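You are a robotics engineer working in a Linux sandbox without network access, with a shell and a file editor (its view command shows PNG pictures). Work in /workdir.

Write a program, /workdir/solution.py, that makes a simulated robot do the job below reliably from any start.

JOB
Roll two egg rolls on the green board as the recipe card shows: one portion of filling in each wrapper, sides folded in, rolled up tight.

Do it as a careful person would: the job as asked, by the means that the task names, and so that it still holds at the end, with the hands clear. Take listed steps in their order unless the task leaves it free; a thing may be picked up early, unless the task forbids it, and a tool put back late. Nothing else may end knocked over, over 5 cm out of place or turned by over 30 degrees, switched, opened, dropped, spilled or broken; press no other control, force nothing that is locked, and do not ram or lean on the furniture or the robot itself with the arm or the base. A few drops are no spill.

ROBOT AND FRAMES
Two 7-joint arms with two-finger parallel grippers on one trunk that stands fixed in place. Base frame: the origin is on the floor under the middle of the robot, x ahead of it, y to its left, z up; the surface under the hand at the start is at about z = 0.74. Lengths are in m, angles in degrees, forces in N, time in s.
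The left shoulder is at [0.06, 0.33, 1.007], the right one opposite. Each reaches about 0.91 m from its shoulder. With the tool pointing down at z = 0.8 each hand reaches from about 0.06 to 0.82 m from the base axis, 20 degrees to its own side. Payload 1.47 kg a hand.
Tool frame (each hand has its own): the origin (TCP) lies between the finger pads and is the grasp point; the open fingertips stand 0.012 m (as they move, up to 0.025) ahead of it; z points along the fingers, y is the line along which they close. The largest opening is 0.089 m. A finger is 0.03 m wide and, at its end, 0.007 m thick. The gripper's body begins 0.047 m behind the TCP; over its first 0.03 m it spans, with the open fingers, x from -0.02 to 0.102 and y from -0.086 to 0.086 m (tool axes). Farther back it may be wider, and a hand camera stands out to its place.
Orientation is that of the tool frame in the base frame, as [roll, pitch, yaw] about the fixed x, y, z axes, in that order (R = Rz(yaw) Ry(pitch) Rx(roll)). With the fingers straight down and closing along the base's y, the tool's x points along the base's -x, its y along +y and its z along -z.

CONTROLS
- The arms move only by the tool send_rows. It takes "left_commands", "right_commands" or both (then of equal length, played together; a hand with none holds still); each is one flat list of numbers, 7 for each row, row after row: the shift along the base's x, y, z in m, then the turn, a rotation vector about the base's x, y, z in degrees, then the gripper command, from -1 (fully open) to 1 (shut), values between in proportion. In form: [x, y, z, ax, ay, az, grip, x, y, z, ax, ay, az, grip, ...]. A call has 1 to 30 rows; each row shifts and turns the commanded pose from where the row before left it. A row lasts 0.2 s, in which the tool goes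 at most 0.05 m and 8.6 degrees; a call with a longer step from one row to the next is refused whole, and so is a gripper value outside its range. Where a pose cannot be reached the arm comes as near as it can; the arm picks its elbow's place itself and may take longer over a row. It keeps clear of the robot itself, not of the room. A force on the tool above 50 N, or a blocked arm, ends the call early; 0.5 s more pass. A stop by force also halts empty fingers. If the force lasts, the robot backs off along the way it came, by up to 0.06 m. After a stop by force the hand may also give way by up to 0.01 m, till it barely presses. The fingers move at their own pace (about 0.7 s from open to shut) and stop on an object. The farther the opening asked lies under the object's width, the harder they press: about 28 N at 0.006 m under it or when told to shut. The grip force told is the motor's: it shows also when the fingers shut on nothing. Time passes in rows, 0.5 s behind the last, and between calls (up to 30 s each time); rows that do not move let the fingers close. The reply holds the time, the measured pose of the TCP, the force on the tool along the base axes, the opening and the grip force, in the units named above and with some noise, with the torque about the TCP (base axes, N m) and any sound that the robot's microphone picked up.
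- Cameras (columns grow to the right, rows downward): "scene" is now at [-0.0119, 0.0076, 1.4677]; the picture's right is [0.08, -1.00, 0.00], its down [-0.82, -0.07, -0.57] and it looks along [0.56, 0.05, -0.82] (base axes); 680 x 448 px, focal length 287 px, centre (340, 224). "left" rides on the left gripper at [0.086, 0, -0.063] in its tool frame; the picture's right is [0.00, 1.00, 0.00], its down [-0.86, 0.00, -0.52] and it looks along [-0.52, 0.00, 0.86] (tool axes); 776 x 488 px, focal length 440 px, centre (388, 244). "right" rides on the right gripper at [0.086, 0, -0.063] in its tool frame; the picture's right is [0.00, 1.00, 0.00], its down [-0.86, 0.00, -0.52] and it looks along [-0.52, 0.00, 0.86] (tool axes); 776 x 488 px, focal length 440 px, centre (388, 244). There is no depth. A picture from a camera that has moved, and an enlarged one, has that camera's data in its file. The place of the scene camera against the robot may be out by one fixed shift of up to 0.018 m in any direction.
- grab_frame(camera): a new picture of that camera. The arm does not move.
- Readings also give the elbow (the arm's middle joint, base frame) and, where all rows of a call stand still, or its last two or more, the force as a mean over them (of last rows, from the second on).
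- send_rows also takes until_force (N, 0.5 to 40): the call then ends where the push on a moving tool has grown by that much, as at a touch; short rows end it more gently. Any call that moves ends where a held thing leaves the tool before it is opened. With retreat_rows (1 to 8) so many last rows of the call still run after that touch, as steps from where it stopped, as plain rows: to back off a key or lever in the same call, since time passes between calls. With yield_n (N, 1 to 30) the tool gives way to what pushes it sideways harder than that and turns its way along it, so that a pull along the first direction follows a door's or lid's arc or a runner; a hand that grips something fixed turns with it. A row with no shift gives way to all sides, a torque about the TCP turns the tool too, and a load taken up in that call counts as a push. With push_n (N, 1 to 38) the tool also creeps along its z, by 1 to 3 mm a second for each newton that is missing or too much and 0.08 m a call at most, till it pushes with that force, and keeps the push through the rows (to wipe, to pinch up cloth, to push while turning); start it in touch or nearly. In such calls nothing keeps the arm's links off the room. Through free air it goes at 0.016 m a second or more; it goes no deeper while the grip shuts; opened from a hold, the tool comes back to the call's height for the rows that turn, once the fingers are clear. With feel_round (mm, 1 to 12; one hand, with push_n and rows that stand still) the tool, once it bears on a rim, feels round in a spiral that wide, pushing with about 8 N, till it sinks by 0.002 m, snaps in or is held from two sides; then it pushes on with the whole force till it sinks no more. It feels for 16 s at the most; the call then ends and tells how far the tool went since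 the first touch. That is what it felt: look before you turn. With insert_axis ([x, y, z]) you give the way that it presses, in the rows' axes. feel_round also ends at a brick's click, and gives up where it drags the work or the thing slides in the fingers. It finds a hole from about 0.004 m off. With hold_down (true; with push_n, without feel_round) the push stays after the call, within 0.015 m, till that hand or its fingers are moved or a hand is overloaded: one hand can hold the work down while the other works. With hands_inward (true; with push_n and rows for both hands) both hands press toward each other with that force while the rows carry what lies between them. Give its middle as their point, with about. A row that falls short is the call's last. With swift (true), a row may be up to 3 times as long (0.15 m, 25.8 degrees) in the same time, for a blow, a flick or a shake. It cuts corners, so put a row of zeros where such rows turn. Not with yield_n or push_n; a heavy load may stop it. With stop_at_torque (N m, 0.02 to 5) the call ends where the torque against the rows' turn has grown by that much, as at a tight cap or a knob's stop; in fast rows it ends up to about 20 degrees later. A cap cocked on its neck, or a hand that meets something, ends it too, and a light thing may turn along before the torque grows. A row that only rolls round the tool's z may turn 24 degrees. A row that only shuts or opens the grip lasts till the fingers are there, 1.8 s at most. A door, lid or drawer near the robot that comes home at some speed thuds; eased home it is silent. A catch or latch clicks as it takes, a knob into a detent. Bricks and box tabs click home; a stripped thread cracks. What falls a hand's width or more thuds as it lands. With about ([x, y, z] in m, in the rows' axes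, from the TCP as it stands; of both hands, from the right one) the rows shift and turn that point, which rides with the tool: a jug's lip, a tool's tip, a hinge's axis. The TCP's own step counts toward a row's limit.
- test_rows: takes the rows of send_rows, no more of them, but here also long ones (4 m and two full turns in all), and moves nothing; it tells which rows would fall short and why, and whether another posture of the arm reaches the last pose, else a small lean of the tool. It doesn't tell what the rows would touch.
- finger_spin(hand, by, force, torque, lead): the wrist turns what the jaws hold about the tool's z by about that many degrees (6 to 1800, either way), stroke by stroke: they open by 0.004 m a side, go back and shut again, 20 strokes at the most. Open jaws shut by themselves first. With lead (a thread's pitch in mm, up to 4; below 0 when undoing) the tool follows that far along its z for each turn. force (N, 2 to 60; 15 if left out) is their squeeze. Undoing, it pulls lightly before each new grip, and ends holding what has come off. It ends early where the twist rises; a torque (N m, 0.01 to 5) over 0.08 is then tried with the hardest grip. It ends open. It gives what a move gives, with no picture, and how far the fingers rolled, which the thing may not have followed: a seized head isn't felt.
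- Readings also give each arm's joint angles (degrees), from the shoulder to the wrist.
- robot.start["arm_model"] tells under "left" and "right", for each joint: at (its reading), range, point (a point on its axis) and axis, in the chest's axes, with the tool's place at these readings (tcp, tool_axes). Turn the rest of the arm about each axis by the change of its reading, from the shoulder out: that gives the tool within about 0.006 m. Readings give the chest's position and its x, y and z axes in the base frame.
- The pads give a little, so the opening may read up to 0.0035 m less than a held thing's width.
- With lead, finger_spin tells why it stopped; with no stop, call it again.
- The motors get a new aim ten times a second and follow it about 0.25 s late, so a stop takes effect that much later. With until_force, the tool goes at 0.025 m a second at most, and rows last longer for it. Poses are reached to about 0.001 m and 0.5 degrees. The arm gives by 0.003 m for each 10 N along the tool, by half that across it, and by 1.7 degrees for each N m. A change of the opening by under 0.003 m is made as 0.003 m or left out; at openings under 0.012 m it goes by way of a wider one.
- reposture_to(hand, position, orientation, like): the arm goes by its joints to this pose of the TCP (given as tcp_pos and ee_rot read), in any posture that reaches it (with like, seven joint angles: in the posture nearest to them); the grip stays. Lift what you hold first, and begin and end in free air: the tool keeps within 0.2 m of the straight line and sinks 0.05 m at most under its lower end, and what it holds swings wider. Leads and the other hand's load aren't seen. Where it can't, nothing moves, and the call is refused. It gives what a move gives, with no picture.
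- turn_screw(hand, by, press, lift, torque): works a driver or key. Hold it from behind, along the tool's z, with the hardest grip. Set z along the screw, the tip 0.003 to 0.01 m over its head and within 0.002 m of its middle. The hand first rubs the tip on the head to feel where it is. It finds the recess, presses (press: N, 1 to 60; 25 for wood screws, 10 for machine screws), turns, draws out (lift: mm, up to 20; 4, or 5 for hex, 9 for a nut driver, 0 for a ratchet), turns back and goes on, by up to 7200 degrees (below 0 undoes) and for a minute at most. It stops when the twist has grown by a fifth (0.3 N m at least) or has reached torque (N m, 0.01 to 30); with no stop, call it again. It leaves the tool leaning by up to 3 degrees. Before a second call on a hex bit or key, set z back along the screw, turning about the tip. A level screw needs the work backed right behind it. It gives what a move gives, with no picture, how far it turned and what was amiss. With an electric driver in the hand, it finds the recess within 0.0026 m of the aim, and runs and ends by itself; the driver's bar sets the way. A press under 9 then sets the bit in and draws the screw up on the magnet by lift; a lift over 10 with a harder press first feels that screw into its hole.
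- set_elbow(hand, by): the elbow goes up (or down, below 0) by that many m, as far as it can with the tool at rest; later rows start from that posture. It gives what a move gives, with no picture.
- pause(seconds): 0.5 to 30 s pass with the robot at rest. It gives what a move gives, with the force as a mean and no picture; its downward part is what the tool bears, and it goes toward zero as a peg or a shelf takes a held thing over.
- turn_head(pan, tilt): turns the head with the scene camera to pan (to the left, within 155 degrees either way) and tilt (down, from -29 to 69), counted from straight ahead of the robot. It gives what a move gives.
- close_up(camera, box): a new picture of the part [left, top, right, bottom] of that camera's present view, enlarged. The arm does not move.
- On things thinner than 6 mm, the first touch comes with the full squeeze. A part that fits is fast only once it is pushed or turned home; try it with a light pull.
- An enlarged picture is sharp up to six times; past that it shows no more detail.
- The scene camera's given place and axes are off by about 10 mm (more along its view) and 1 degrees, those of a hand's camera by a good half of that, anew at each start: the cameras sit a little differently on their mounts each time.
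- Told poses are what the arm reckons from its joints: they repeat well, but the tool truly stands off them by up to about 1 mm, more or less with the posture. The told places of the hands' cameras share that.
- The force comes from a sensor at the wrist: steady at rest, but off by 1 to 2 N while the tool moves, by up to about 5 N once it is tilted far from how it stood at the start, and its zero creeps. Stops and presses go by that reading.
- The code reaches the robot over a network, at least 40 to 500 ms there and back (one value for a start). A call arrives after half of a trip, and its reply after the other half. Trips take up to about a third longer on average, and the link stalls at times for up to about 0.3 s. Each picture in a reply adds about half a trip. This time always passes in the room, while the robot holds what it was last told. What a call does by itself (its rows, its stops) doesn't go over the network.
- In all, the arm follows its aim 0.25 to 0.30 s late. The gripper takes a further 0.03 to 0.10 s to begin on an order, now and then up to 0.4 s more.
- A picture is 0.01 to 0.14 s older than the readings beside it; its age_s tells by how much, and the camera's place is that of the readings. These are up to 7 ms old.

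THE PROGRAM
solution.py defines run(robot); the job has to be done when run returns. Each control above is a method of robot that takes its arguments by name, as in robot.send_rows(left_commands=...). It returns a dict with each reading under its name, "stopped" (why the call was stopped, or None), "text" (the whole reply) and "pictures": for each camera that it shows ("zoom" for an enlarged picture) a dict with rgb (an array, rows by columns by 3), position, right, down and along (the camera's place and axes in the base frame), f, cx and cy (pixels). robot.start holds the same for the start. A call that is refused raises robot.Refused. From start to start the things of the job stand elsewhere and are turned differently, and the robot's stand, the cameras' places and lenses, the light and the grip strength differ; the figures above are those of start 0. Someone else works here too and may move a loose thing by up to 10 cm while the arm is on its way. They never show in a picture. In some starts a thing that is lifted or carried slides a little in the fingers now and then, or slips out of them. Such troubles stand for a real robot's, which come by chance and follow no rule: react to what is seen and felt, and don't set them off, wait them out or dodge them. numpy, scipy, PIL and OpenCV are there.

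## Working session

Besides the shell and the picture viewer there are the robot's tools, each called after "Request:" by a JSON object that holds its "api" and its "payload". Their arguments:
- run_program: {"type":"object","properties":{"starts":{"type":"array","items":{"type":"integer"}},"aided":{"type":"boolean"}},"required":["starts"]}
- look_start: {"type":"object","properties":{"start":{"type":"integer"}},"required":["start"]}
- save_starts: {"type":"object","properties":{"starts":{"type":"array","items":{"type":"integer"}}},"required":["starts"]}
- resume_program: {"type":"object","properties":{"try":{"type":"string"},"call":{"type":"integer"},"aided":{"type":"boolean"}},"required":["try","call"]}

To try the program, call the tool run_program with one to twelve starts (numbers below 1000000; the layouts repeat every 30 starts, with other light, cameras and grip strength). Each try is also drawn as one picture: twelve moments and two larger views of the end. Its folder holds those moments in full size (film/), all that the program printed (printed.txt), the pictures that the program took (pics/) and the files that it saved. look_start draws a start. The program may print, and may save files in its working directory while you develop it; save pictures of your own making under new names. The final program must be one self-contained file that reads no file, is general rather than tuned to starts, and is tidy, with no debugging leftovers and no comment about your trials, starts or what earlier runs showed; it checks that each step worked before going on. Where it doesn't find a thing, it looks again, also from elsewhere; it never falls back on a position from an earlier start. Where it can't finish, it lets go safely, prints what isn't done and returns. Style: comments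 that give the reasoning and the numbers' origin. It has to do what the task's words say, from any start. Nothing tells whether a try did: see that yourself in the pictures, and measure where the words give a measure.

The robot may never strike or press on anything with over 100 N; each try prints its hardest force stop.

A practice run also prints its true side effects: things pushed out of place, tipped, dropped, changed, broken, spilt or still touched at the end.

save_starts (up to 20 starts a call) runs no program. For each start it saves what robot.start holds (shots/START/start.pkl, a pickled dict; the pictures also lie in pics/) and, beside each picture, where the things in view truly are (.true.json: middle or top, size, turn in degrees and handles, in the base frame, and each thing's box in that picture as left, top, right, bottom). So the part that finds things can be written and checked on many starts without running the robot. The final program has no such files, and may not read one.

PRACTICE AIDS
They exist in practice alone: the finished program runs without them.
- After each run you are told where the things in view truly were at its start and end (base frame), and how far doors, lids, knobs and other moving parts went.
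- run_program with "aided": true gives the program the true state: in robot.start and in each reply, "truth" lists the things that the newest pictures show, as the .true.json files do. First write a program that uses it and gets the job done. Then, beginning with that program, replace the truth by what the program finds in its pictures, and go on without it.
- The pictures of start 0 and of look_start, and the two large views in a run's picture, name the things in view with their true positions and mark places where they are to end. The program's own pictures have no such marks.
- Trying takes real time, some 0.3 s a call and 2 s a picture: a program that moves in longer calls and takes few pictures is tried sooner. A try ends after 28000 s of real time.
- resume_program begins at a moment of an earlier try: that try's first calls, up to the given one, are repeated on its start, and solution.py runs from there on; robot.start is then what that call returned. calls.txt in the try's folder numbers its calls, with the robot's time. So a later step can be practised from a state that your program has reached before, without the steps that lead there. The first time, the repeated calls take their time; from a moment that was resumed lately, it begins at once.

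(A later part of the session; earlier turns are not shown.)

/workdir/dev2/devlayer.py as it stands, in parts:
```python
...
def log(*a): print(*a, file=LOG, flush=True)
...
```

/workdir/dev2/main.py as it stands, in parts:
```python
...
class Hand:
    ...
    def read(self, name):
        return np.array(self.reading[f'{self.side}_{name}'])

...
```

```bash
cd /workdir/dev2; cat devlayer.py; echo ------; cat x_c.py; echo ------; cat x_g.py; echo -----; cat mk.sh; cat ed.py; echo ----; cat an.py; grep -n "def pick" -A48 main_v3.py
```

```text
# ======================================================== dev layer (logging only)
import pickle, time, traceback
LOG = open('log.txt', 'a')
def log(*a): print(*a, file=LOG, flush=True)
def r3(x, n=3): return np.round(np.array(x, float), n).tolist()

class Spy:
    def __init__(s, robot): s.r = robot; s.start = robot.start; s.Refused = robot.Refused; s.truth = None; s.n = 0; s.pic = None
    def __getattr__(s, name):
        def call(**kw):
            r = getattr(s.r, name)(**kw); s.n += 1
            if name in ('grab_frame', 'close_up'):
                s.truth = r.get('truth'); s.pic = list(r['pictures'].values())[0]
            if name == 'send_rows':
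                h = 'left' if 'left_commands' in kw else 'right'
                log('   .%d t=%s %s n=%d %s p=%s F=%s w=%s g=%s %s %s' % (s.n, r['time'], h[0], len(kw[h + '_commands']) // 7, 'P' if 'push_n' in kw else 'U' if 'until_force' in kw else '-', r[h + '_tcp_pos'], r[h + '_contact_force'], r[h + '_width'], r[h + '_grasp_force'], (r['stopped'] or '')[:60], r.get('sound') or ''))
            return r
        return call

class DevCook(Cook):
    count = 0; tag = 'x'; watch = True
    def near(s, name, p):
        ts = [t for t in (s.robot.truth or []) if name in t['name'] and np.linalg.norm((np.array(t['centre']) - p)[:2]) < 0.13]
        return min(ts, key=lambda t: np.linalg.norm(np.array(t['centre']) - p), default=None)
    def keep(s, name):
        cv2.imwrite(name + '.jpg', np.ascontiguousarray(np.array(s.robot.pic['rgb'], np.uint8)[..., ::-1]))
    def note(s, what, **k):
        out = ''
        f = k.get('frame')
        if what in ('calibrated', 'sheet'):
            t = s.near('wrapper', f.origin); out = 'miss %.4f z %.4f' % (k['miss'], s.z)
            if t: out += ' err %s' % r3(f.local(np.array(t['own_corners']).mean(0)), 4)
            if what == 'calibrated': out += ' mount %s' % r3(k['hand'].mount, 4)
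        elif what in ('filling', 'placed'):
            t = s.near('pork', f.origin)
            if t: out = 'err %s yawerr %.1f tilt %s' % (r3(f.local(np.array(t['centre'])), 4), nearest_turn(t['yaw'] + 90 - f.yaw, 0, 180), t['tilt'])
            if what == 'placed': out += ' off %s skew %.1f' % (r3(k['off'], 4), k['skew'])
        elif what in ('grip', 'pinch'): out = 'w %s g %s' % (k['hand'].read('width'), k['hand'].read('grasp_force'))
        elif what == 'packet':
            p = k['packet']; s.count += 1; name = '%s%02d' % (s.tag, s.count); s.keep(name)
            out = '%s at %s yaw %.1f L %.3f W %.3f tail %.3f' % (name, r3(s.board.local(p.frame.origin)), p.frame.yaw, p.length, p.width, p.tail_off)
            if p.pink is not None: out += ' pink %s n%d' % (r3(np.percentile(p.pink[:, 0], [5, 95])), len(p.pink))
            t = s.near('pork', p.frame.origin); w = s.near('wrapper', p.frame.at(p.length / 2))
            if t: out += ' | core %s skew %.0f tilt %s' % (r3(p.frame.local(np.array(t['centre']))), nearest_turn(t['yaw'] + 90 - p.frame.yaw, 0, 180), t['tilt'])
            if w: out += ' | far %s top %.3f open %s' % (r3(p.frame.local(np.array(w['own_corners'])[2:].mean(0))), w['top_z'] - s.z, w['lies_open'])
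        elif what == 'free':
            h = k['hand']; s.free = h.read('contact_force'), h.read('torque'); out = '%s q %s E %s' % (h.side, r3(h.read('joint angles'), 0), r3(h.read('elbow'), 2))
        elif what == 'lane':
            h = k['hand']; out = '%s near %s turn %.0f strain %.3f' % (h.side, r3(s.board.local(f.origin)), f.yaw - s.board.yaw, s.strain(h, f, k['length']))
        elif what == 'stroke':
            h = k['hand']; F = h.read('contact_force') - s.free[0]; T = h.read('torque') - s.free[1]
            x = -(T @ f.v + 0.008 * (F @ f.u)) / max(F[2], 1)
            out = 'tcp %.3f z %.4f F %.1f %.1f %.1f contact %.3f (%.3f) side %.3f' % (f.local(h.pos)[0], k['height'], F @ f.u, F @ f.v, F[2], f.local(h.pos)[0] + x, x, T @ f.u / max(F[2], 1))
            if s.watch:
                s.robot.grab_frame(camera=h.side)
                t = s.near('pork', h.pos); w = s.near('wrapper', h.pos)
                if t: out += ' | core %.3f z %.3f tilt %s skew %.0f' % (f.local(np.array(t['centre']))[0], t['centre'][2] - s.z, t['tilt'], nearest_turn(t['yaw'] + 90 - f.yaw, 0, 180))
                if w: out += ' far %.3f' % f.local(np.array(w['own_corners'])[2:].mean(0))[0]
        else: out = ' '.join('%s=%s' % kv for kv in k.items())
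        log(what, '#%d' % s.robot.n, out)
    def fold_sides(s, index):
        s.tag = 'RL'[index]; s.count = 0; s.index = index; log('==', s.tag)
        return super().fold_sides(index)

def run(robot):
    cook = COOK(Spy(robot))
    try:
        cook.work()
    except GiveUp as trouble:
        print(f'Not done: {trouble}')
    except Exception:
        print(traceback.format_exc())
    cook.clear()
COOK = DevCook
------
class X(DevCook):
    def __init__(s, robot):
        super().__init__(robot)
        rng = np.random.default_rng()
        g, n, k = rng.permutation(2), rng.permutation(2), rng.permutation(2)
        s.P = [dict(flip=[(8, 15), (12, 15)][g[i]], second=[(11, 14), (18, 18)][n[i]], pace=[0.002, 0.005][k[i]]) for i in range(2)]
    def roll_up(s, packet, room):
        s.p = s.P[s.index]; s.strokes = 0; log('PARAMS', s.p)
        return super().roll_up(packet, room)
    def next_stroke(s, *a):
        s.strokes += 1
        if s.strokes > 6: raise GiveUp('stroke limit')
        return super().next_stroke(*a)
COOK = X
------
class X(DevCook):
    def work(s):
        s.find_board(); s.calibrate(s.hands[1], 0); hand = s.hands[1]
        for k, opening in enumerate([.027, .027, .026, .026, .026, .025, .025, .024, .024]):
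            lead = s.next_lead() if k == 0 else goal
            f = s.hover(hand, lead)
            goal = s.sheets[0].moved(u=-0.08 + 0.06 * (k % 2), turn=10 * (k % 3))
            log('CARRY', opening); s.carry(hand, f, goal, opening)
            hand.look(); t = s.near('pork', hand.pos)
            print(opening, t and (r3(goal.local(np.array(t['centre'])), 4), t['tilt'], r3(nearest_turn(t['yaw'] + 90 - goal.yaw, 0, 180), 0), r3(t['size'], 4) if k == 8 else ''), end='; ')
COOK = X
-----
#!/bin/bash
cd /workdir/dev2; cat main.py devlayer.py "$@" > ../solution.py; python3 -m pyflakes main.py 2>/dev/null; python3 -c "import ast;ast.parse(open('/workdir/solution.py').read())"
class Ed:
    def __init__(s,f='main.py'): s.f=f; s.s=open(f).read()
    def rep(s,a,b):
        assert s.s.count(a)==1,(s.s.count(a),a)
        s.s=s.s.replace(a,b)
    def between(s,a,b,new):
        assert s.s.count(a)==1,(s.s.count(a),a)
        i=s.s.index(a); j=s.s.index(b,i); s.s=s.s[:i]+new+s.s[j:]
    def save(s): open(s.f,'w').write(s.s)
----
import sys,re,glob
for d in sorted(glob.glob('/workdir/runs/%s_*'%sys.argv[1]),key=lambda x:int(x.split('start')[1])):
    if len(sys.argv)>2 and d.split('start')[1] not in sys.argv[2:]: continue
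    cur=[]
    def flush():
        if cur:
            print('    c0 %d mu'%round(cur[0][2]*1000),' '.join('%d'%(-c[1]*100) for c in cur),'|tilt',' '.join('%s'%c[3] for c in cur),'|c %d Fmin %d'%(round(cur[-1][2]*1000),min(c[4] for c in cur)),end=''); cur.clear()
    for l in open(d+'/log.txt'):
        if l.startswith('stroke'):
            m=re.search(r'z (\S+) F (\S+) (\S+) (\S+)',l); k=re.search(r'core (\S+) z \S+ tilt (\S+)',l)
            cur.append((float(m[1]),float(m[2])/max(1,float(m[4])),float(k[1]) if k else -.099,k[2] if k else '?',float(m[4])))
            continue
        if l.startswith('   .'): continue
        flush()
        if l.startswith('abort'): print(' ABORT',end='')
        if l.startswith('lane'): print(' lane',l.split()[2][0],end='')
        if l.startswith('=='): print('\n'+d.split('_')[-1],l.strip()[3:],end=' ')
        if l.startswith('PARAMS'): print(re.sub(r"[':,{}]",'',l[7:]).strip(),end='')
        if l.startswith('packet') and not re.search(r' [RL]01 ',l):
            m=re.search(r'(\w\d\d) at .* L (\S+) W (\S+)',l); k=re.search(r'core \[(\S+), (\S+)\] skew (\S+) tilt (\S+)',l); w=re.search(r'far \[(\S+), .* top (\S+)',l)
            print(' ->',m[1],'L%d W%d'%(round(float(m[2])*1000),round(float(m[3])*1000)),('fc%d sk%s t%s'%(round((float(w[1])-float(k[1]))*1000),k[3],k[4]) if k and w else ''))
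    flush()
    t=open(d+'/printed.txt').read().strip()
    if t: print('  !!',t[-300:])
561:    def pick(self, hand, filling, shallow):
562-        self.use(hand)
563-        for _ in range(3):
564-            level = self.filling_level(filling.origin)
565-            above = np.r_[filling.origin[:2], level + 0.11]
566-            hand.travel(above, self.grip_angles(hand, filling))
567-            middle = Frame(np.r_[above[:2], level + FILLING[2] / 2], filling.yaw)
568-            found = self.free_fillings(Plan(hand.look(), middle, (0.16, 0.16)), middle.origin)
569-            if not found or not hand.reaches(found[0].origin):
570-                return False
571-            filling = found[0]
572-            self.note('filling', frame=filling)
573-            if np.linalg.norm(filling.origin - middle.origin) < 0.03:
574-                break
575-        else:
576-            return False
577-        angles = self.grip_angles(hand, filling)
578-        hand.move(tcp_for(filling.at(z=0.025), angles, 0.048), angles, 0.048)
579-        if hand.touch(hand.tip[2] - level - (0.0095 if shallow else 0.004), 1.5):
580-            if hand.tip[2] > level + 0.012:
581-                return False
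582-            hand.move(hand.pos + 0.002 * UP)
583-        # The jaws press 10 N harder for each mm, and a filling is soft. So they close by 0.7 mm
584-        # a time till they feel it, each time from 6 mm wider, as they make no step under 3 mm.
585-        hand.grip(0.037)
586-        for opening in np.arange(0.0274, 0.02, -0.0007):
587-            hand.grip(opening + 0.0062, opening + 0.0031, opening)
588-            if hand.read('grasp_force') > 0.7:
589-                self.note('grip', hand=hand)
590-                return True
591-        hand.grip(0.045)
592-        return False
593-
594-    def carry(self, hand, filling, goal, shallow):
595-        """Take the filling to goal; tells whether it arrived in the fingers."""
596-        arrived = False
597-        if self.pick(hand, filling, shallow):
598-            over_floor = hand.tip[2] - self.filling_level(hand.tip)
599-            angles = np.array(self.grip_angles(hand, goal))
600-            down = tcp_for(goal.at(z=SHEET_THICK + over_floor + 0.0005), angles, hand.opening)
601-            high = down[2] + 0.032
602-            arrived = hand.follow(lambda: [(np.r_[hand.pos[:2], high], hand.angles, hand.opening, 0.015),
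603-                                           (np.r_[down[:2], high], angles, hand.opening, 0.025),
604-                                           (down, angles, hand.opening, 0.008)], holding=True)
605-            hand.grip(0.032, 0.038, 0.045)
606-        hand.move(hand.pos + 0.06 * UP, step=0.02)
607-        return arrived
608-
609-    def fill(self, index):
```

```bash
cd /workdir/runs; ls | tail -30; grep -B3 -A3 "force on the tool" 058_start101/log.txt | head -30; head -30 058_start101/log.txt; echo; cat 057*/printed.txt; sed -n 20,70p $(ls -d 057* | head -1)/log.txt | cut -c1-170
```

```text
047_start66
047_start68
047_start69
047_start70
047_start71
047_start72
047_start73
048_start65
049_start65
050_start65
051_start65
052_start65
053_start65
054_start65
055_start61
056_start62
057_start90
057_start91
058_start100
058_start101
058_start103
058_start104
058_start90
058_start91
058_start92
058_start93
058_start94
058_start95
058_start97
058_start99
   .1 t=6.0 l n=26 - p=[0.269, 0.5308, 1.0203] F=[0.0, -0.2, 0.0] w=0.0888 g=0.1  
   .2 t=12.3 r n=27 - p=[0.2692, -0.531, 1.0206] F=[0.4, -0.1, 0.0] w=0.0888 g=0.1  
   .4 t=17.1 l n=15 - p=[0.4576, 0.2012, 0.8051] F=[-0.1, -0.1, 0.2] w=0.0403 g=0.1  
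   .5 t=24.1 l n=30 U p=[0.4571, 0.2014, 0.778] F=[0.2, -0.2, 1.2] w=0.0403 g=0.0 stopped in row 30 (left hand): the force on the tool passed  
   .6 t=29.0 l n=20 - p=[0.5065, 0.2134, 0.9684] F=[0.2, 0.2, 0.2] w=0.0888 g=0.1  
   .8 t=33.2 l n=13 - p=[0.4999, 0.2096, 0.9698] F=[0.4, -0.2, 0.2] w=0.0888 g=0.0  
   .10 t=37.4 l n=13 - p=[0.5029, 0.2006, 0.9686] F=[0.4, 0.0, -0.1] w=0.0888 g=0.1  
--
   .27 t=79.8 r n=3 - p=[0.5494, -0.3043, 0.7724] F=[0.1, 0.5, 0.0] w=0.0304 g=0.1  
   .28 t=81.7 r n=5 - p=[0.5492, -0.3036, 0.8019] F=[0.1, -0.2, -0.1] w=0.0304 g=0.1  
   .29 t=84.1 r n=6 - p=[0.5494, -0.3037, 0.8018] F=[0.3, 0.0, 0.2] w=0.0243 g=0.0  
   .30 t=87.5 r n=14 U p=[0.5495, -0.3038, 0.783] F=[-0.3, 0.4, -0.5] w=0.0248 g=1.6 stopped in row 12 (right hand): the force on the tool change 
   .31 t=88.8 r n=1 - p=[0.5496, -0.3037, 0.7833] F=[-0.2, 0.4, 0.0] w=0.0448 g=0.0  
   .32 t=90.3 r n=3 - p=[0.5497, -0.3038, 0.8445] F=[0.2, 0.4, 0.3] w=0.0448 g=0.0  
   .33 t=95.7 r n=22 - p=[0.2693, -0.5294, 1.0196] F=[0.2, 0.1, -0.1] w=0.0888 g=0.0  
--
   .41 t=116.5 r n=3 - p=[0.5513, -0.3029, 0.7726] F=[0.1, 0.2, 0.1] w=0.0301 g=0.1  
   .42 t=118.5 r n=5 - p=[0.552, -0.3034, 0.8011] F=[0.2, 0.3, -0.3] w=0.0301 g=0.1  
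   .43 t=120.9 r n=6 - p=[0.5518, -0.3033, 0.8007] F=[0.2, 0.4, -0.3] w=0.0253 g=0.1  
   .44 t=124.3 r n=14 U p=[0.5516, -0.3031, 0.7826] F=[0.5, 0.0, -0.4] w=0.0248 g=2.1 stopped in row 12 (right hand): the force on the tool change 
   .45 t=125.6 r n=1 - p=[0.5514, -0.3032, 0.7834] F=[0.3, 0.2, -0.2] w=0.0448 g=0.1  
   .46 t=127.2 r n=3 - p=[0.5512, -0.3031, 0.8433] F=[0.2, 0.5, 0.0] w=0.0448 g=0.0  
   .47 t=132.5 r n=22 - p=[0.2696, -0.5305, 1.0203] F=[0.2, 0.4, -0.4] w=0.0888 g=0.0  
--
   .55 t=153.4 r n=3 - p=[0.5532, -0.3028, 0.7709] F=[-0.3, 0.0, -0.4] w=0.0301 g=0.0  
   .56 t=155.5 r n=6 - p=[0.5528, -0.3029, 0.8023] F=[-0.1, -0.2, -0.3] w=0.0301 g=0.0  
   .57 t=157.9 r n=6 - p=[0.5531, -0.3029, 0.8022] F=[0.0, -0.2, -0.6] w=0.0248 g=0.1  
   .58 t=161.3 r n=15 U p=[0.5536, -0.3032, 0.7833] F=[-0.3, -0.3, -1.0] w=0.0253 g=1.2 stopped in row 12 (right hand): the force on the tool change 
   .59 t=162.7 r n=1 - p=[0.5527, -0.3029, 0.7837] F=[0.1, 0.0, -0.4] w=0.0451 g=0.1  
   .60 t=164.3 r n=3 - p=[0.5534, -0.3028, 0.8444] F=[0.0, -0.1, -0.4] w=0.0451 g=0.1  
   .1 t=6.0 l n=26 - p=[0.269, 0.5308, 1.0203] F=[0.0, -0.2, 0.0] w=0.0888 g=0.1  
   .2 t=12.3 r n=27 - p=[0.2692, -0.531, 1.0206] F=[0.4, -0.1, 0.0] w=0.0888 g=0.1  
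   .4 t=17.1 l n=15 - p=[0.4576, 0.2012, 0.8051] F=[-0.1, -0.1, 0.2] w=0.0403 g=0.1  
   .5 t=24.1 l n=30 U p=[0.4571, 0.2014, 0.778] F=[0.2, -0.2, 1.2] w=0.0403 g=0.0 stopped in row 30 (left hand): the force on the tool passed  
   .6 t=29.0 l n=20 - p=[0.5065, 0.2134, 0.9684] F=[0.2, 0.2, 0.2] w=0.0888 g=0.1  
   .8 t=33.2 l n=13 - p=[0.4999, 0.2096, 0.9698] F=[0.4, -0.2, 0.2] w=0.0888 g=0.0  
   .10 t=37.4 l n=13 - p=[0.5029, 0.2006, 0.9686] F=[0.4, 0.0, -0.1] w=0.0888 g=0.1  
calibrated #11 miss 0.0007 z 0.7522 err [0.0003, -0.0011] mount [-0.0023, -0.0011, 0.0062, 0.0048, -0.0027, -0.0003]
   .12 t=41.6 l n=13 - p=[0.2692, 0.5295, 1.0198] F=[0.2, 0.1, -0.2] w=0.0888 g=0.1  
   .13 t=46.0 r n=17 - p=[0.5274, -0.0309, 0.9695] F=[0.1, -0.3, 0.1] w=0.0888 g=0.0  
   .15 t=50.0 r n=12 - p=[0.526, -0.0402, 0.9694] F=[0.2, -0.2, 0.3] w=0.0888 g=0.1  
   .17 t=54.2 r n=13 - p=[0.5352, -0.0431, 0.9695] F=[-0.1, 0.3, 0.3] w=0.0888 g=0.1  
calibrated #18 miss 0.0006 z 0.7522 err [0.0002, -0.0014] mount [0.0004, -0.0003, 0.0039, -0.0012, 0.0044, 0.0009]
   .19 t=59.3 r n=17 - p=[0.269, -0.5312, 1.0205] F=[0.1, -0.1, 0.0] w=0.0888 g=0.0  
   .20 t=62.8 l n=13 - p=[0.5132, 0.2063, 0.9692] F=[0.6, 0.0, -0.4] w=0.0888 g=0.1  
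sheet #21 miss 0.0006 z 0.7522 err [0.0, -0.0006]
   .22 t=67.0 l n=13 - p=[0.2691, 0.5309, 1.0203] F=[0.5, 0.0, -0.2] w=0.0888 g=0.0  
   .23 t=71.4 r n=17 - p=[0.5428, -0.2959, 0.8553] F=[0.6, 0.0, -0.1] w=0.0888 g=0.1  
filling #24 err [-0.0015, 0.001] yawerr -1.5 tilt 0
   .25 t=73.7 r n=3 - p=[0.5492, -0.3042, 0.805] F=[0.2, 0.4, 0.2] w=0.0483 g=0.1  
   .26 t=78.0 r n=17 U p=[0.5497, -0.3043, 0.7726] F=[0.0, 0.2, 0.2] w=0.0483 g=0.2  
   .27 t=79.8 r n=3 - p=[0.5494, -0.3043, 0.7724] F=[0.1, 0.5, 0.0] w=0.0304 g=0.1  
   .28 t=81.7 r n=5 - p=[0.5492, -0.3036, 0.8019] F=[0.1, -0.2, -0.1] w=0.0304 g=0.1  
   .29 t=84.1 r n=6 - p=[0.5494, -0.3037, 0.8018] F=[0.3, 0.0, 0.2] w=0.0243 g=0.0  
   .30 t=87.5 r n=14 U p=[0.5495, -0.3038, 0.783] F=[-0.3, 0.4, -0.5] w=0.0248 g=1.6 stopped in row 12 (right hand): the force on the tool change 
   .31 t=88.8 r n=1 - p=[0.5496, -0.3037, 0.7833] F=[-0.2, 0.4, 0.0] w=0.0448 g=0.0  
   .32 t=90.3 r n=3 - p=[0.5497, -0.3038, 0.8445] F=[0.2, 0.4, 0.3] w=0.0448 g=0.0  
   .33 t=95.7 r n=22 - p=[0.2693, -0.5294, 1.0196] F=[0.2, 0.1, -0.1] w=0.0888 g=0.0  
   .34 t=99.3 l n=13 - p=[0.5128, 0.2058, 0.9684] F=[0.4, -0.1, 0.0] w=0.0888 g=0.0  
sheet #35 miss 0.0005 z 0.7522 err [0.0002, -0.0001]

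0.027 ([0.0003, -0.0003], 0, -1.0, ''); 0.027 ([-0.0004, 0.0012], 0, -2.0, ''); 0.026 ([-0.0005, 0.0008], 0, -1.0, ''); 0.026 ([-0.0006, 0.0011], 23, -2.0, ''); 0.026 ([0.0015, 0.0026], 30, -2.0, ''); 0.025 ([-0.0002, 0.0012], 23, 1.0, ''); 0.025 ([-0.0009, 0.0016], 0, 0.0, ''); 0.024 ([-0.0015, 0.0002], 0, -1.0, ''); 0.024 ([-0.0003, 0.0018], 0, -1.0, [0.095, 0.029, 0.023]); 0.027 ([0.0003, 0.002], 0, -1.0, ''); 0.027 ([0.0018, 0.0023], 68, 1.0, ''); 0.026 ([0.0586, -0.0185], 68, -9.0, ''); 0.026 ([0.0014, 0.0026], 68, 8.0, ''); 0.026 ([0.0609, -0.0081], 68, -2.0, ''); 0.025 ([0.0013, 0.0023], 68, -1.0, ''); 0.025 ([0.0604, 0.0026], 68, 19.0, ''); 0.024 ([0.001, 0.0035], 68, 6.0, ''); 0.024 ([0.0468, -0.0161], 0, -12.0, [0.095, 0.029, 0.023]);    .21 t=55.3 r n=17 U p=[0.4108, 0.039, 0.7821] F=[0.1, 0.1, -0.3] w=0.0273 g=0.8  
   .22 t=56.7 r n=3 - p=[0.4107, 0.0389, 0.7818] F=[-0.3, -0.1, 0.0] w=0.0452 g=0.0  
   .23 t=58.1 r n=4 - p=[0.41, 0.0384, 0.8413] F=[-0.2, -0.2, -0.2] w=0.0452 g=0.1  
   .25 t=59.4 r n=3 - p=[0.41, 0.0393, 0.8652] F=[0.0, -0.2, -0.2] w=0.0889 g=0.0  
filling #26 err [-0.0011, 0.0007] yawerr -2.1 tilt 0
CARRY 0.027
   .27 t=60.8 r n=3 - p=[0.4114, 0.039, 0.8141] F=[0.0, -0.1, -0.2] w=0.048 g=0.0  
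   .28 t=64.8 r n=17 U p=[0.4115, 0.0389, 0.7821] F=[-0.2, 0.1, 0.2] w=0.048 g=0.1  
   .29 t=66.2 r n=3 - p=[0.4114, 0.0387, 0.7819] F=[-0.2, 0.1, 0.2] w=0.03 g=0.0  
   .30 t=67.8 r n=5 - p=[0.4114, 0.0387, 0.8077] F=[-0.1, -0.2, 0.1] w=0.03 g=0.0  
   .31 t=69.3 r n=5 - p=[0.4115, 0.0389, 0.8078] F=[-0.3, 0.0, 0.0] w=0.0269 g=0.0  
   .32 t=71.7 r n=9 - p=[0.411, 0.0384, 0.7815] F=[-0.5, 0.1, 0.8] w=0.0273 g=1.1  
grip #32 w 0.0273 g 1.1
   .33 t=73.8 r n=7 - p=[0.4701, 0.0341, 0.8142] F=[0.0, 0.0, -0.7] w=0.0273 g=0.3  
   .34 t=77.8 r n=17 U p=[0.4702, 0.0339, 0.7816] F=[-0.4, 0.1, -0.5] w=0.0273 g=1.0  
   .35 t=78.9 r n=3 - p=[0.4703, 0.034, 0.7818] F=[-0.3, 0.0, -0.1] w=0.0452 g=0.0  
   .36 t=80.3 r n=4 - p=[0.4698, 0.0346, 0.8418] F=[-0.2, -0.1, -0.2] w=0.0452 g=0.1  
   .38 t=82.1 r n=3 - p=[0.4695, 0.0338, 0.8648] F=[-0.2, -0.1, -0.1] w=0.0889 g=0.1  
filling #39 err [-0.0009, 0.0012] yawerr -1.8 tilt 0
CARRY 0.026
   .40 t=83.6 r n=3 - p=[0.4695, 0.0338, 0.8134] F=[-0.3, -0.1, -0.1] w=0.048 g=0.1  
   .41 t=87.4 r n=16 U p=[0.4705, 0.0336, 0.7815] F=[-0.1, 0.0, -0.3] w=0.048 g=0.1  
   .42 t=89.2 r n=3 - p=[0.4705, 0.034, 0.7825] F=[-0.2, -0.1, -0.1] w=0.03 g=0.1  
   .43 t=90.8 r n=5 - p=[0.4703, 0.0333, 0.8071] F=[-0.2, 0.1, -0.1] w=0.03 g=0.0  
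   .44 t=92.5 r n=5 - p=[0.4703, 0.0333, 0.807] F=[-0.1, 0.0, 0.0] w=0.0261 g=0.1  
   .45 t=94.9 r n=9 - p=[0.4701, 0.0345, 0.783] F=[-0.1, 0.0, 0.3] w=0.0269 g=1.3  
grip #45 w 0.0269 g 1.3
   .46 t=96.9 r n=7 - p=[0.4097, 0.0392, 0.8149] F=[-0.3, -0.1, -0.3] w=0.0269 g=1.3  
   .47 t=100.7 r n=16 U p=[0.4104, 0.0392, 0.7832] F=[-0.1, 0.0, -0.4] w=0.0269 g=0.6  
   .48 t=102.5 r n=3 - p=[0.4104, 0.0392, 0.7833] F=[-0.1, -0.1, 0.3] w=0.0456 g=0.1  
   .49 t=103.6 r n=3 - p=[0.4098, 0.0392, 0.8429] F=[-0.1, -0.3, -0.4] w=0.0456 g=0.1  
   .51 t=104.9 r n=3 - p=[0.4099, 0.0395, 0.8649] F=[-0.2, 0.2, 0.2] w=0.0889 g=0.0  
filling #52 err [-0.001, 0.0008] yawerr -0.8 tilt 0
CARRY 0.026
   .53 t=106.2 r n=3 - p=[0.4103, 0.0393, 0.8147] F=[0.0, 0.0, -0.1] w=0.0484 g=0.0  
   .54 t=110.1 r n=17 U p=[0.4102, 0.0393, 0.782] F=[-0.3, 0.1, 0.0] w=0.0484 g=0.0  
   .55 t=111.5 r n=3 - p=[0.4102, 0.0392, 0.7819] F=[-0.3, 0.1, 0.1] w=0.03 g=0.1  
   .56 t=113.1 r n=5 - p=[0.4101, 0.0393, 0.8075] F=[-0.2, 0.0, -0.1] w=0.03 g=0.0  
   .57 t=114.9 r n=5 - p=[0.4105, 0.0393, 0.8076] F=[-0.3, -0.1, -0.1] w=0.0261 g=0.3  
   .58 t=117.3 r n=9 - p=[0.4099, 0.0395, 0.7809] F=[-0.2, -0.1, 0.0] w=0.0265 g=0.9  
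grip #58 w 0.0265 g 0.9
   .59 t=119.2 r n=7 - p=[0.4702, 0.0337, 0.8138] F=[-0.1, 0.2, -0.5] w=0.0265 g=0.5  
   .60 t=123.2 r n=17 U p=[0.4695, 0.0338, 0.7815] F=[0.3, 0.1, 0.2] w=0.0265 g=0.7  
   .61 t=124.6 r n=3 - p=[0.4695, 0.0338, 0.7814] F=[-0.1, 0.1, -0.1] w=0.0452 g=0.0  
   .62 t=125.8 r n=3 - p=[0.4697, 0.0334, 0.8412] F=[-0.3, -0.1, -0.1] w=0.0452 g=0.0  
   .64 t=127.0 r n=3 - p=[0.4698, 0.0349, 0.8656] F=[-0.1, 0.0, -0.1] w=0.0889 g=0.1  
filling #65 err [-0.0007, 0.001] yawerr -0.5 tilt 23
CARRY 0.026
   .66 t=128.3 r n=3 - p=[0.4691, 0.0337, 0.8136] F=[-0.2, 0.0, 0.0] w=0.0484 g=0.0  
   .67 t=132.1 r n=16 U p=[0.4691, 0.0337, 0.7815] F=[-0.1, 0.2, 0.0] w=0.0484 g=0.1  
   .68 t=133.7 r n=3 - p=[0.4692, 0.0338, 0.7817] F=[-0.1, 0.2, 0.0] w=0.0304 g=0.0  
```

```bash
cd /workdir/runs; grep -H "passed" 04[0-9]*/log.txt 05*/log.txt | cut -c1-230; ls 058_start101; grep -n "passed" 058_start101/*.txt | cut -c1-400 | head; sed -n 1,8p 058_start101/calls.txt | cut -c1-300; grep -h "^   \.[56] " 058*/log.txt | cut -c1-200
```

```text
047_start61/log.txt:   .5 t=20.8 l n=26 U p=[0.5407, 0.2949, 0.7783] F=[-0.2, -0.2, 0.7] w=0.0396 g=0.3 stopped in row 17 (left hand): the force on the tool passed  
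058_start101/log.txt:   .5 t=24.1 l n=30 U p=[0.4571, 0.2014, 0.778] F=[0.2, -0.2, 1.2] w=0.0403 g=0.0 stopped in row 30 (left hand): the force on the tool passed  
058_start104/log.txt:   .5 t=24.1 l n=30 U p=[0.3671, 0.3232, 0.7778] F=[0.0, 0.2, 2.7] w=0.0403 g=0.0 stopped in row 30 (left hand): the force on the tool passed  
calls.txt
film
film.png
log.txt
pics
printed.txt
solution.py
058_start101/log.txt:4:   .5 t=24.1 l n=30 U p=[0.4571, 0.2014, 0.778] F=[0.2, -0.2, 1.2] w=0.0403 g=0.0 stopped in row 30 (left hand): the force on the tool passed  
1 6.0 s send_rows
2 12.3 s send_rows
3 12.8 s grab_frame
4 17.1 s send_rows
5 24.1 s send_rows
6 29.0 s send_rows
7 29.4 s grab_frame
8 33.2 s send_rows
   .5 t=22.0 l n=30 U p=[0.3342, 0.2733, 0.7785] F=[0.1, 0.0, 0.4] w=0.0394 g=0.1 stopped in row 29 (left hand): the force on the tool changed 
   .6 t=26.1 l n=17 - p=[0.3827, 0.2767, 0.97] F=[-0.1, 0.2, 0.1] w=0.0887 g=0.1  
   .5 t=24.1 l n=30 U p=[0.4571, 0.2014, 0.778] F=[0.2, -0.2, 1.2] w=0.0403 g=0.0 stopped in row 30 (left hand): the force on the tool passed  
   .6 t=29.0 l n=20 - p=[0.5065, 0.2134, 0.9684] F=[0.2, 0.2, 0.2] w=0.0888 g=0.1  
   .5 t=23.1 l n=30 U p=[0.3188, 0.2898, 0.7786] F=[-0.1, -0.1, 0.1] w=0.0399 g=0.2 stopped in row 30 (left hand): the force on the tool changed 
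   .6 t=27.8 l n=19 - p=[0.3657, 0.3059, 0.9687] F=[-0.4, 0.2, 0.4] w=0.0884 g=0.0  
   .5 t=24.1 l n=30 U p=[0.3671, 0.3232, 0.7778] F=[0.0, 0.2, 2.7] w=0.0403 g=0.0 stopped in row 30 (left hand): the force on the tool passed  
   .6 t=28.5 l n=17 - p=[0.4142, 0.3324, 0.9681] F=[0.5, 0.7, -0.2] w=0.0884 g=0.1  
   .5 t=22.1 l n=30 U p=[0.4713, 0.28, 0.7781] F=[-0.1, 0.1, 0.6] w=0.0398 g=0.2 stopped in row 30 (left hand): the force on the tool changed 
   .6 t=26.1 l n=17 - p=[0.5204, 0.2823, 0.9687] F=[-0.1, 0.1, 0.4] w=0.0889 g=0.0  
   .5 t=12.7 r n=11 - p=[0.2912, -0.5558, 1.0172] F=[0.0, 0.1, 0.3] w=0.0888 g=0.0  
   .6 t=13.5 r n=11 - p=[0.2898, -0.5545, 1.0179] F=[-0.4, 0.0, 0.1] w=0.0888 g=0.0  
   .5 t=23.0 l n=30 U p=[0.517, 0.3468, 0.7782] F=[-0.3, 0.0, 0.8] w=0.0395 g=0.3 stopped in row 30 (left hand): the force on the tool changed 
   .6 t=27.2 l n=17 - p=[0.5646, 0.3531, 0.9686] F=[-0.6, 0.1, 0.1] w=0.0884 g=0.0  
   .5 t=23.4 l n=30 U p=[0.5789, 0.3334, 0.7783] F=[0.0, 0.2, 0.4] w=0.0402 g=0.0 stopped in row 30 (left hand): the force on the tool changed 
   .6 t=27.4 l n=16 - p=[0.6252, 0.3346, 0.9689] F=[-0.4, 0.6, -0.3] w=0.0885 g=0.0  
   .5 t=23.2 l n=30 U p=[0.5468, 0.2152, 0.7781] F=[-0.4, -0.6, 0.4] w=0.0404 g=0.1 stopped in row 30 (left hand): the force on the tool changed 
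   .6 t=27.5 l n=18 - p=[0.5973, 0.2194, 0.969] F=[-0.2, 0.1, -0.1] w=0.0883 g=0.0  
   .5 t=22.9 l n=30 U p=[0.5033, 0.3584, 0.7781] F=[0.1, 0.1, 0.8] w=0.0396 g=0.2 stopped in row 30 (left hand): the force on the tool changed 
   .6 t=26.9 l n=16 - p=[0.5501, 0.3651, 0.9691] F=[-0.1, 0.1, -0.1] w=0.0888 g=0.0  
   .5 t=22.5 l n=30 U p=[0.4197, 0.2163, 0.7779] F=[0.3, 0.0, 0.6] w=0.0403 g=0.5 stopped in row 30 (left hand): the force on the tool changed 
   .6 t=26.9 l n=19 - p=[0.4689, 0.2232, 0.9691] F=[0.5, -0.1, -0.6] w=0.0888 g=0.1  
   .5 t=22.5 l n=30 U p=[0.4388, 0.3653, 0.7776] F=[0.2, 0.0, -0.1] w=0.0401 g=0.0 stopped in row 30 (left hand): the force on the tool changed 
   .6 t=26.3 l n=15 - p=[0.4853, 0.3641, 0.9684] F=[0.4, -0.5, 0.5] w=0.0887 g=0.1  
```

```bash
cd /workdir/runs; python3 - <<'E'
import glob,re
for d in sorted(glob.glob('047_*')+glob.glob('046_*')+glob.glob('045_*')):
    L=open(d+'/log.txt').read().split('\n')
    for i,l in enumerate(L):
        if l.startswith('filling'):
            out=[]
            for m in L[i+1:i+22]:
                if m.startswith(('filling','sheet')): break
                k=re.search(r'n=(\d+) (\S) p=\[.*?, .*?, (.*?)\].* w=(\S+) g=(\S+) (.*)',m)
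                if k and float(k[4])<0.031: out.append('%s%s:%.1f/%s%s'%(k[2] if k[2]!='-' else '',k[1] if k[1]!='3' else '',float(k[4])*1000,k[5],'!' if k[6].strip() else ''))
            print(d[4:],l.split('tilt')[-1],' '.join(out))
E
```

```text
start60  0 :26.0/1.4 2:26.0/1.8 18:26.0/1.4 U16:26.0/0.8
start60  0 :26.8/1.3 2:26.8/0.9 :26.8/0.8 2:25.6/0.0! :25.2/0.7 2:25.2/0.8 14:25.2/0.1 U17:25.2/0.0
start60  30 :26.4/0.2 2:26.4/0.7 :26.4/0.1 2:26.4/0.4 :25.6/0.0 2:25.6/0.1 :24.8/0.5 2:24.8/0.2 :24.4/0.7 2:24.4/0.0 :23.6/0.5! 2:23.6/0.7 13:23.6/1.0 U16:23.6/0.7
start60  1 
start60  1 :26.4/2.3 2:26.0/1.6 17:26.0/1.2 U17:26.0/1.7
start61  0 :27.3/1.4 2:26.7/1.4 17:26.7/0.7 U16:27.3/1.0
start61  0 :26.7/0.7 2:26.7/0.9 :26.4/1.9 2:26.4/1.0 14:26.4/1.1 U16:26.4/1.0
start61  1 
start61  1 :26.1/1.7 2:26.1/1.7 19:26.1/1.2 U16:26.1/1.4
start62  0 :25.9/1.8 2:25.9/1.2 :26.3/1.7 2:26.6/1.3 15:26.6/1.3 U16:26.6/1.0
start62  0 :26.6/1.5 2:26.6/0.8 :24.1/18.9 2:26.3/0.2! :25.6/1.0 2:25.6/0.7 14:25.6/0.5 U16:25.6/0.9
start62  1 
start62  1 :24.8/16.7 2:26.6/0.0! :25.6/0.2 2:25.6/0.3 :25.9/0.7 2:25.9/0.2 :25.2/0.5 2:25.2/0.1 :23.8/2.9 2:23.0/2.0 14:23.0/2.0 U16:23.0/2.0
start63  0 :27.2/0.6 2:27.2/1.2 :26.4/1.5 2:26.4/1.4 17:26.4/1.6 U16:26.4/1.0
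start63  0 :27.2/0.8 2:27.2/0.4 :26.4/4.6 2:27.2/1.3! 14:26.4/0.1! 12:26.4/0.0 U17:26.4/0.0
start63  0 :26.8/1.4 2:26.8/0.4 :26.4/1.3 2:26.4/0.9 14:25.6/0.0 U16:25.6/0.1
start63  0 
start63  0 :26.8/1.0 2:26.8/1.0 :22.8/12.5 2:26.4/0.0! :25.6/0.6 2:25.2/0.2 :24.4/2.2 2:24.0/1.4 11:24.0/1.3 U16:24.0/1.3
start63  1 
start63  1 :27.2/1.6 2:27.2/1.3 16:27.2/0.5 U16:27.2/0.9
start65  0 :26.7/0.9 2:26.7/1.3 16:26.7/1.2 U16:26.7/1.3
start65  0 :26.5/2.3 2:26.0/2.0 14:26.0/1.9 U16:26.0/1.9
start65  1 
start65  1 :26.7/0.9 2:26.7/1.1 :25.6/1.7 2:25.6/1.5 17:25.6/1.4 U16:25.6/1.9
start65  0 :26.7/0.9 2:26.7/0.7 :26.0/1.8 2:25.6/1.5 5:25.6/1.7 U17:25.6/1.8
start66  0 :27.4/1.2 2:27.4/1.1 :25.8/2.2 2:25.8/1.9 25:25.8/2.4 U16:25.8/2.5
start66  1 
start66  1 :26.2/2.6 2:26.2/1.7 16:26.2/1.2 U16:26.2/1.4
start68  0 :27.2/1.5 2:27.2/0.8 :26.7/1.7 2:26.7/1.3 26:26.0/0.0! 23:26.0/0.1 U16:26.0/0.1
start68  31 :26.7/0.8 2:26.7/0.4 :26.0/0.5 2:26.0/1.1 26:26.0/1.0 U16:26.0/0.8
start68  1 
start68  1 :27.2/1.1 2:27.2/1.1 :26.5/1.7 2:26.7/1.5 17:26.7/1.0 U16:26.7/1.7
start69  0 :26.9/1.4 2:26.9/1.7 18:26.9/1.5 U16:26.9/1.3
start69  0 :27.3/1.3 2:27.3/1.4 14:26.9/1.1 U17:26.9/1.3
start69  1 
start69  1 :26.5/1.8 2:26.5/1.7 20:26.5/1.5 U16:26.5/2.1
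start70  0 :26.5/2.0 2:25.9/1.2 :25.9/2.0 2:25.9/1.7 27:25.9/1.4 U16:25.9/1.6
start70  1 
start70  1 :26.5/2.1 2:25.9/0.9 :25.9/2.1 2:25.9/1.9 19:25.9/1.7 U16:25.9/1.3
start71  0 :27.2/1.2 2:27.2/0.8 :26.2/1.3 2:26.2/1.8 25:26.2/1.2 U16:26.2/1.3
start71  1 
start71  1 :25.9/1.7 2:26.2/1.7 16:25.9/1.7 U16:25.9/1.6
start72  0 
start72  0 :26.8/0.9 2:26.8/0.8 :26.4/2.0 2:26.4/0.7 25:26.4/0.9 U16:26.4/1.3
start72  1 
start72  1 :26.8/1.0 2:26.8/1.1 :26.0/7.1 2:27.6/3.9! 16:26.4/1.2 U16:26.4/1.0
start73  0 :27.2/1.8 2:27.2/0.5 :27.2/1.1 2:26.8/0.9 27:26.8/1.2 U16:26.8/0.9
start73  1 
start73  1 :27.2/0.7 2:27.2/0.8 :26.8/0.8 2:26.8/0.9 19:26.8/1.2 U16:26.8/1.0
```

```bash
cd /workdir/runs; cat ../dev2/x_grip.py; grep -B4 -A2 -E "g=(1[0-9]|[4-9])\.[0-9] " 047_start62/log.txt 047_start63/log.txt 047_start72/log.txt | grep -E "w=0\.0[23]" | cut -c1-190 | head -50
```

```text
class X(DevCook):
    def work(s):
        s.find_board(); hand = s.hands[1]; s.calibrate(hand, 0)
        # in air
        rng = np.random.default_rng(1)
        def go(w, rows=1):
            hand.send([(np.zeros(3), np.zeros(3), w)] * rows)
            return '%.4f/%.1f' % (hand.read('width'), hand.read('grasp_force'))
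        filling = s.loose_filling([])
        level = s.filling_level(filling.origin)
        above = np.r_[filling.origin[:2], level + 0.11]
        hand.travel(above, s.grip_angles(hand, filling))
        middle = Frame(np.r_[above[:2], level + FILLING[2] / 2], filling.yaw)
        filling = min(Plan(hand.look(), middle, (0.16, 0.16)).fillings(), key=lambda f: np.linalg.norm(f.origin - middle.origin))
        angles = s.grip_angles(hand, filling)
        hand.move(tcp_for(filling.at(z=0.025), angles, 0.048), angles, 0.048)
        hand.touch(hand.tip[2] - level - 0.004, 1.5)
        def steps(ws):
            hand.send([(np.zeros(3), np.zeros(3), w) for w in ws]); return '%.4f/%.1f' % (hand.read('width'), hand.read('grasp_force'))
        log('GRIP stepwise', [(go(.0357), steps([.0326, .0295, .0264]))[1] for _ in range(16)])
        log('GRIP ramp', [(go(.0357), steps(np.linspace(.0357, .0264, 10)))[1] for _ in range(8)])
        log('GRIP direct', [(go(.0357), steps([.0264]))[1] for _ in range(12)])
        go(.045); hand.move(hand.pos + .06 * UP)
COOK = X
047_start62/log.txt-   .41 t=95.1 l n=1 - p=[0.4917, 0.0898, 0.7802] F=[0.1, -0.1, 0.1] w=0.0371 g=0.1  
047_start62/log.txt-   .42 t=96.4 l n=3 - p=[0.4919, 0.0898, 0.7803] F=[0.1, -0.1, 0.3] w=0.0266 g=1.5  
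047_start62/log.txt-   .43 t=97.4 l n=2 - p=[0.4918, 0.0898, 0.7803] F=[0.1, 0.0, 0.5] w=0.0266 g=0.8  
047_start62/log.txt:   .44 t=98.8 l n=3 - p=[0.492, 0.0897, 0.7802] F=[-0.9, 0.3, 3.1] w=0.0241 g=18.9  
047_start62/log.txt-   .45 t=99.4 l n=2 - p=[0.4916, 0.0898, 0.7794] F=[0.1, 0.1, 0.0] w=0.0263 g=0.2 stopped in row 2 (left hand): the held thing left the tool;  
047_start62/log.txt-   .46 t=100.8 l n=3 - p=[0.4917, 0.0897, 0.7796] F=[-0.1, 0.1, 0.1] w=0.0256 g=1.0  
047_start62/log.txt-   .63 t=134.4 r n=1 - p=[0.4964, -0.1557, 0.7717] F=[-0.2, -0.3, 0.5] w=0.0367 g=0.1  
047_start62/log.txt:   .64 t=135.8 r n=3 - p=[0.4964, -0.1557, 0.7719] F=[0.1, -0.2, 1.1] w=0.0248 g=16.7  
047_start62/log.txt-   .65 t=136.5 r n=2 - p=[0.4964, -0.1557, 0.772] F=[0.1, -0.3, 0.8] w=0.0266 g=0.0 stopped in row 2 (right hand): the held thing left the tool; 
047_start62/log.txt-   .66 t=137.9 r n=3 - p=[0.4964, -0.1557, 0.7721] F=[0.0, -0.4, 0.4] w=0.0256 g=0.2  
047_start63/log.txt-   .41 t=102.7 l n=1 - p=[0.5162, 0.0668, 0.7813] F=[-0.1, 0.1, 0.0] w=0.0368 g=0.0  
047_start63/log.txt-   .42 t=104.1 l n=3 - p=[0.5161, 0.0668, 0.7814] F=[-0.3, 0.1, 0.2] w=0.0272 g=0.8  
047_start63/log.txt-   .43 t=105.3 l n=2 - p=[0.5161, 0.0668, 0.7814] F=[-0.4, 0.0, 0.3] w=0.0272 g=0.4  
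047_start63/log.txt:   .44 t=106.9 l n=3 - p=[0.5161, 0.0668, 0.7815] F=[-0.4, 0.1, 0.3] w=0.0264 g=4.6  
047_start63/log.txt-   .45 t=107.6 l n=2 - p=[0.5161, 0.0668, 0.7816] F=[-0.1, 0.0, 0.1] w=0.0272 g=1.3 stopped in row 2 (left hand): the held thing left the tool;  
047_start63/log.txt-   .74 t=167.7 l n=1 - p=[0.5221, 0.157, 0.7807] F=[0.2, -0.1, -0.2] w=0.0372 g=0.1  
047_start63/log.txt-   .75 t=169.3 l n=3 - p=[0.522, 0.157, 0.7808] F=[0.0, 0.0, -0.1] w=0.0268 g=1.0  
047_start63/log.txt-   .76 t=170.4 l n=2 - p=[0.5221, 0.157, 0.7808] F=[-0.1, 0.0, -0.1] w=0.0268 g=1.0  
047_start63/log.txt:   .77 t=171.9 l n=3 - p=[0.522, 0.157, 0.781] F=[-0.1, 0.0, 0.3] w=0.0228 g=12.5  
047_start63/log.txt-   .78 t=172.8 l n=2 - p=[0.5221, 0.157, 0.781] F=[0.2, 0.0, -0.2] w=0.0264 g=0.0 stopped in row 2 (left hand): the held thing left the tool;  
047_start63/log.txt-   .79 t=174.3 l n=3 - p=[0.5221, 0.157, 0.7814] F=[0.1, 0.1, -0.2] w=0.0256 g=0.6  
047_start72/log.txt-   .50 t=114.5 r n=1 - p=[0.4422, -0.364, 0.7723] F=[-0.3, -0.1, -0.1] w=0.0376 g=0.0  
047_start72/log.txt-   .51 t=116.0 r n=3 - p=[0.4422, -0.364, 0.7724] F=[-0.5, 0.0, 0.1] w=0.0268 g=1.0  
047_start72/log.txt-   .52 t=117.0 r n=2 - p=[0.4422, -0.364, 0.7724] F=[-0.3, -0.2, 0.2] w=0.0268 g=1.1  
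047_start72/log.txt:   .53 t=118.5 r n=3 - p=[0.4421, -0.364, 0.7725] F=[-0.4, -0.1, 0.5] w=0.026 g=7.1  
047_start72/log.txt-   .54 t=119.2 r n=2 - p=[0.4421, -0.364, 0.7725] F=[-0.5, -0.1, 0.4] w=0.0276 g=3.9 stopped in row 2 (right hand): the held thing left the tool; 
```

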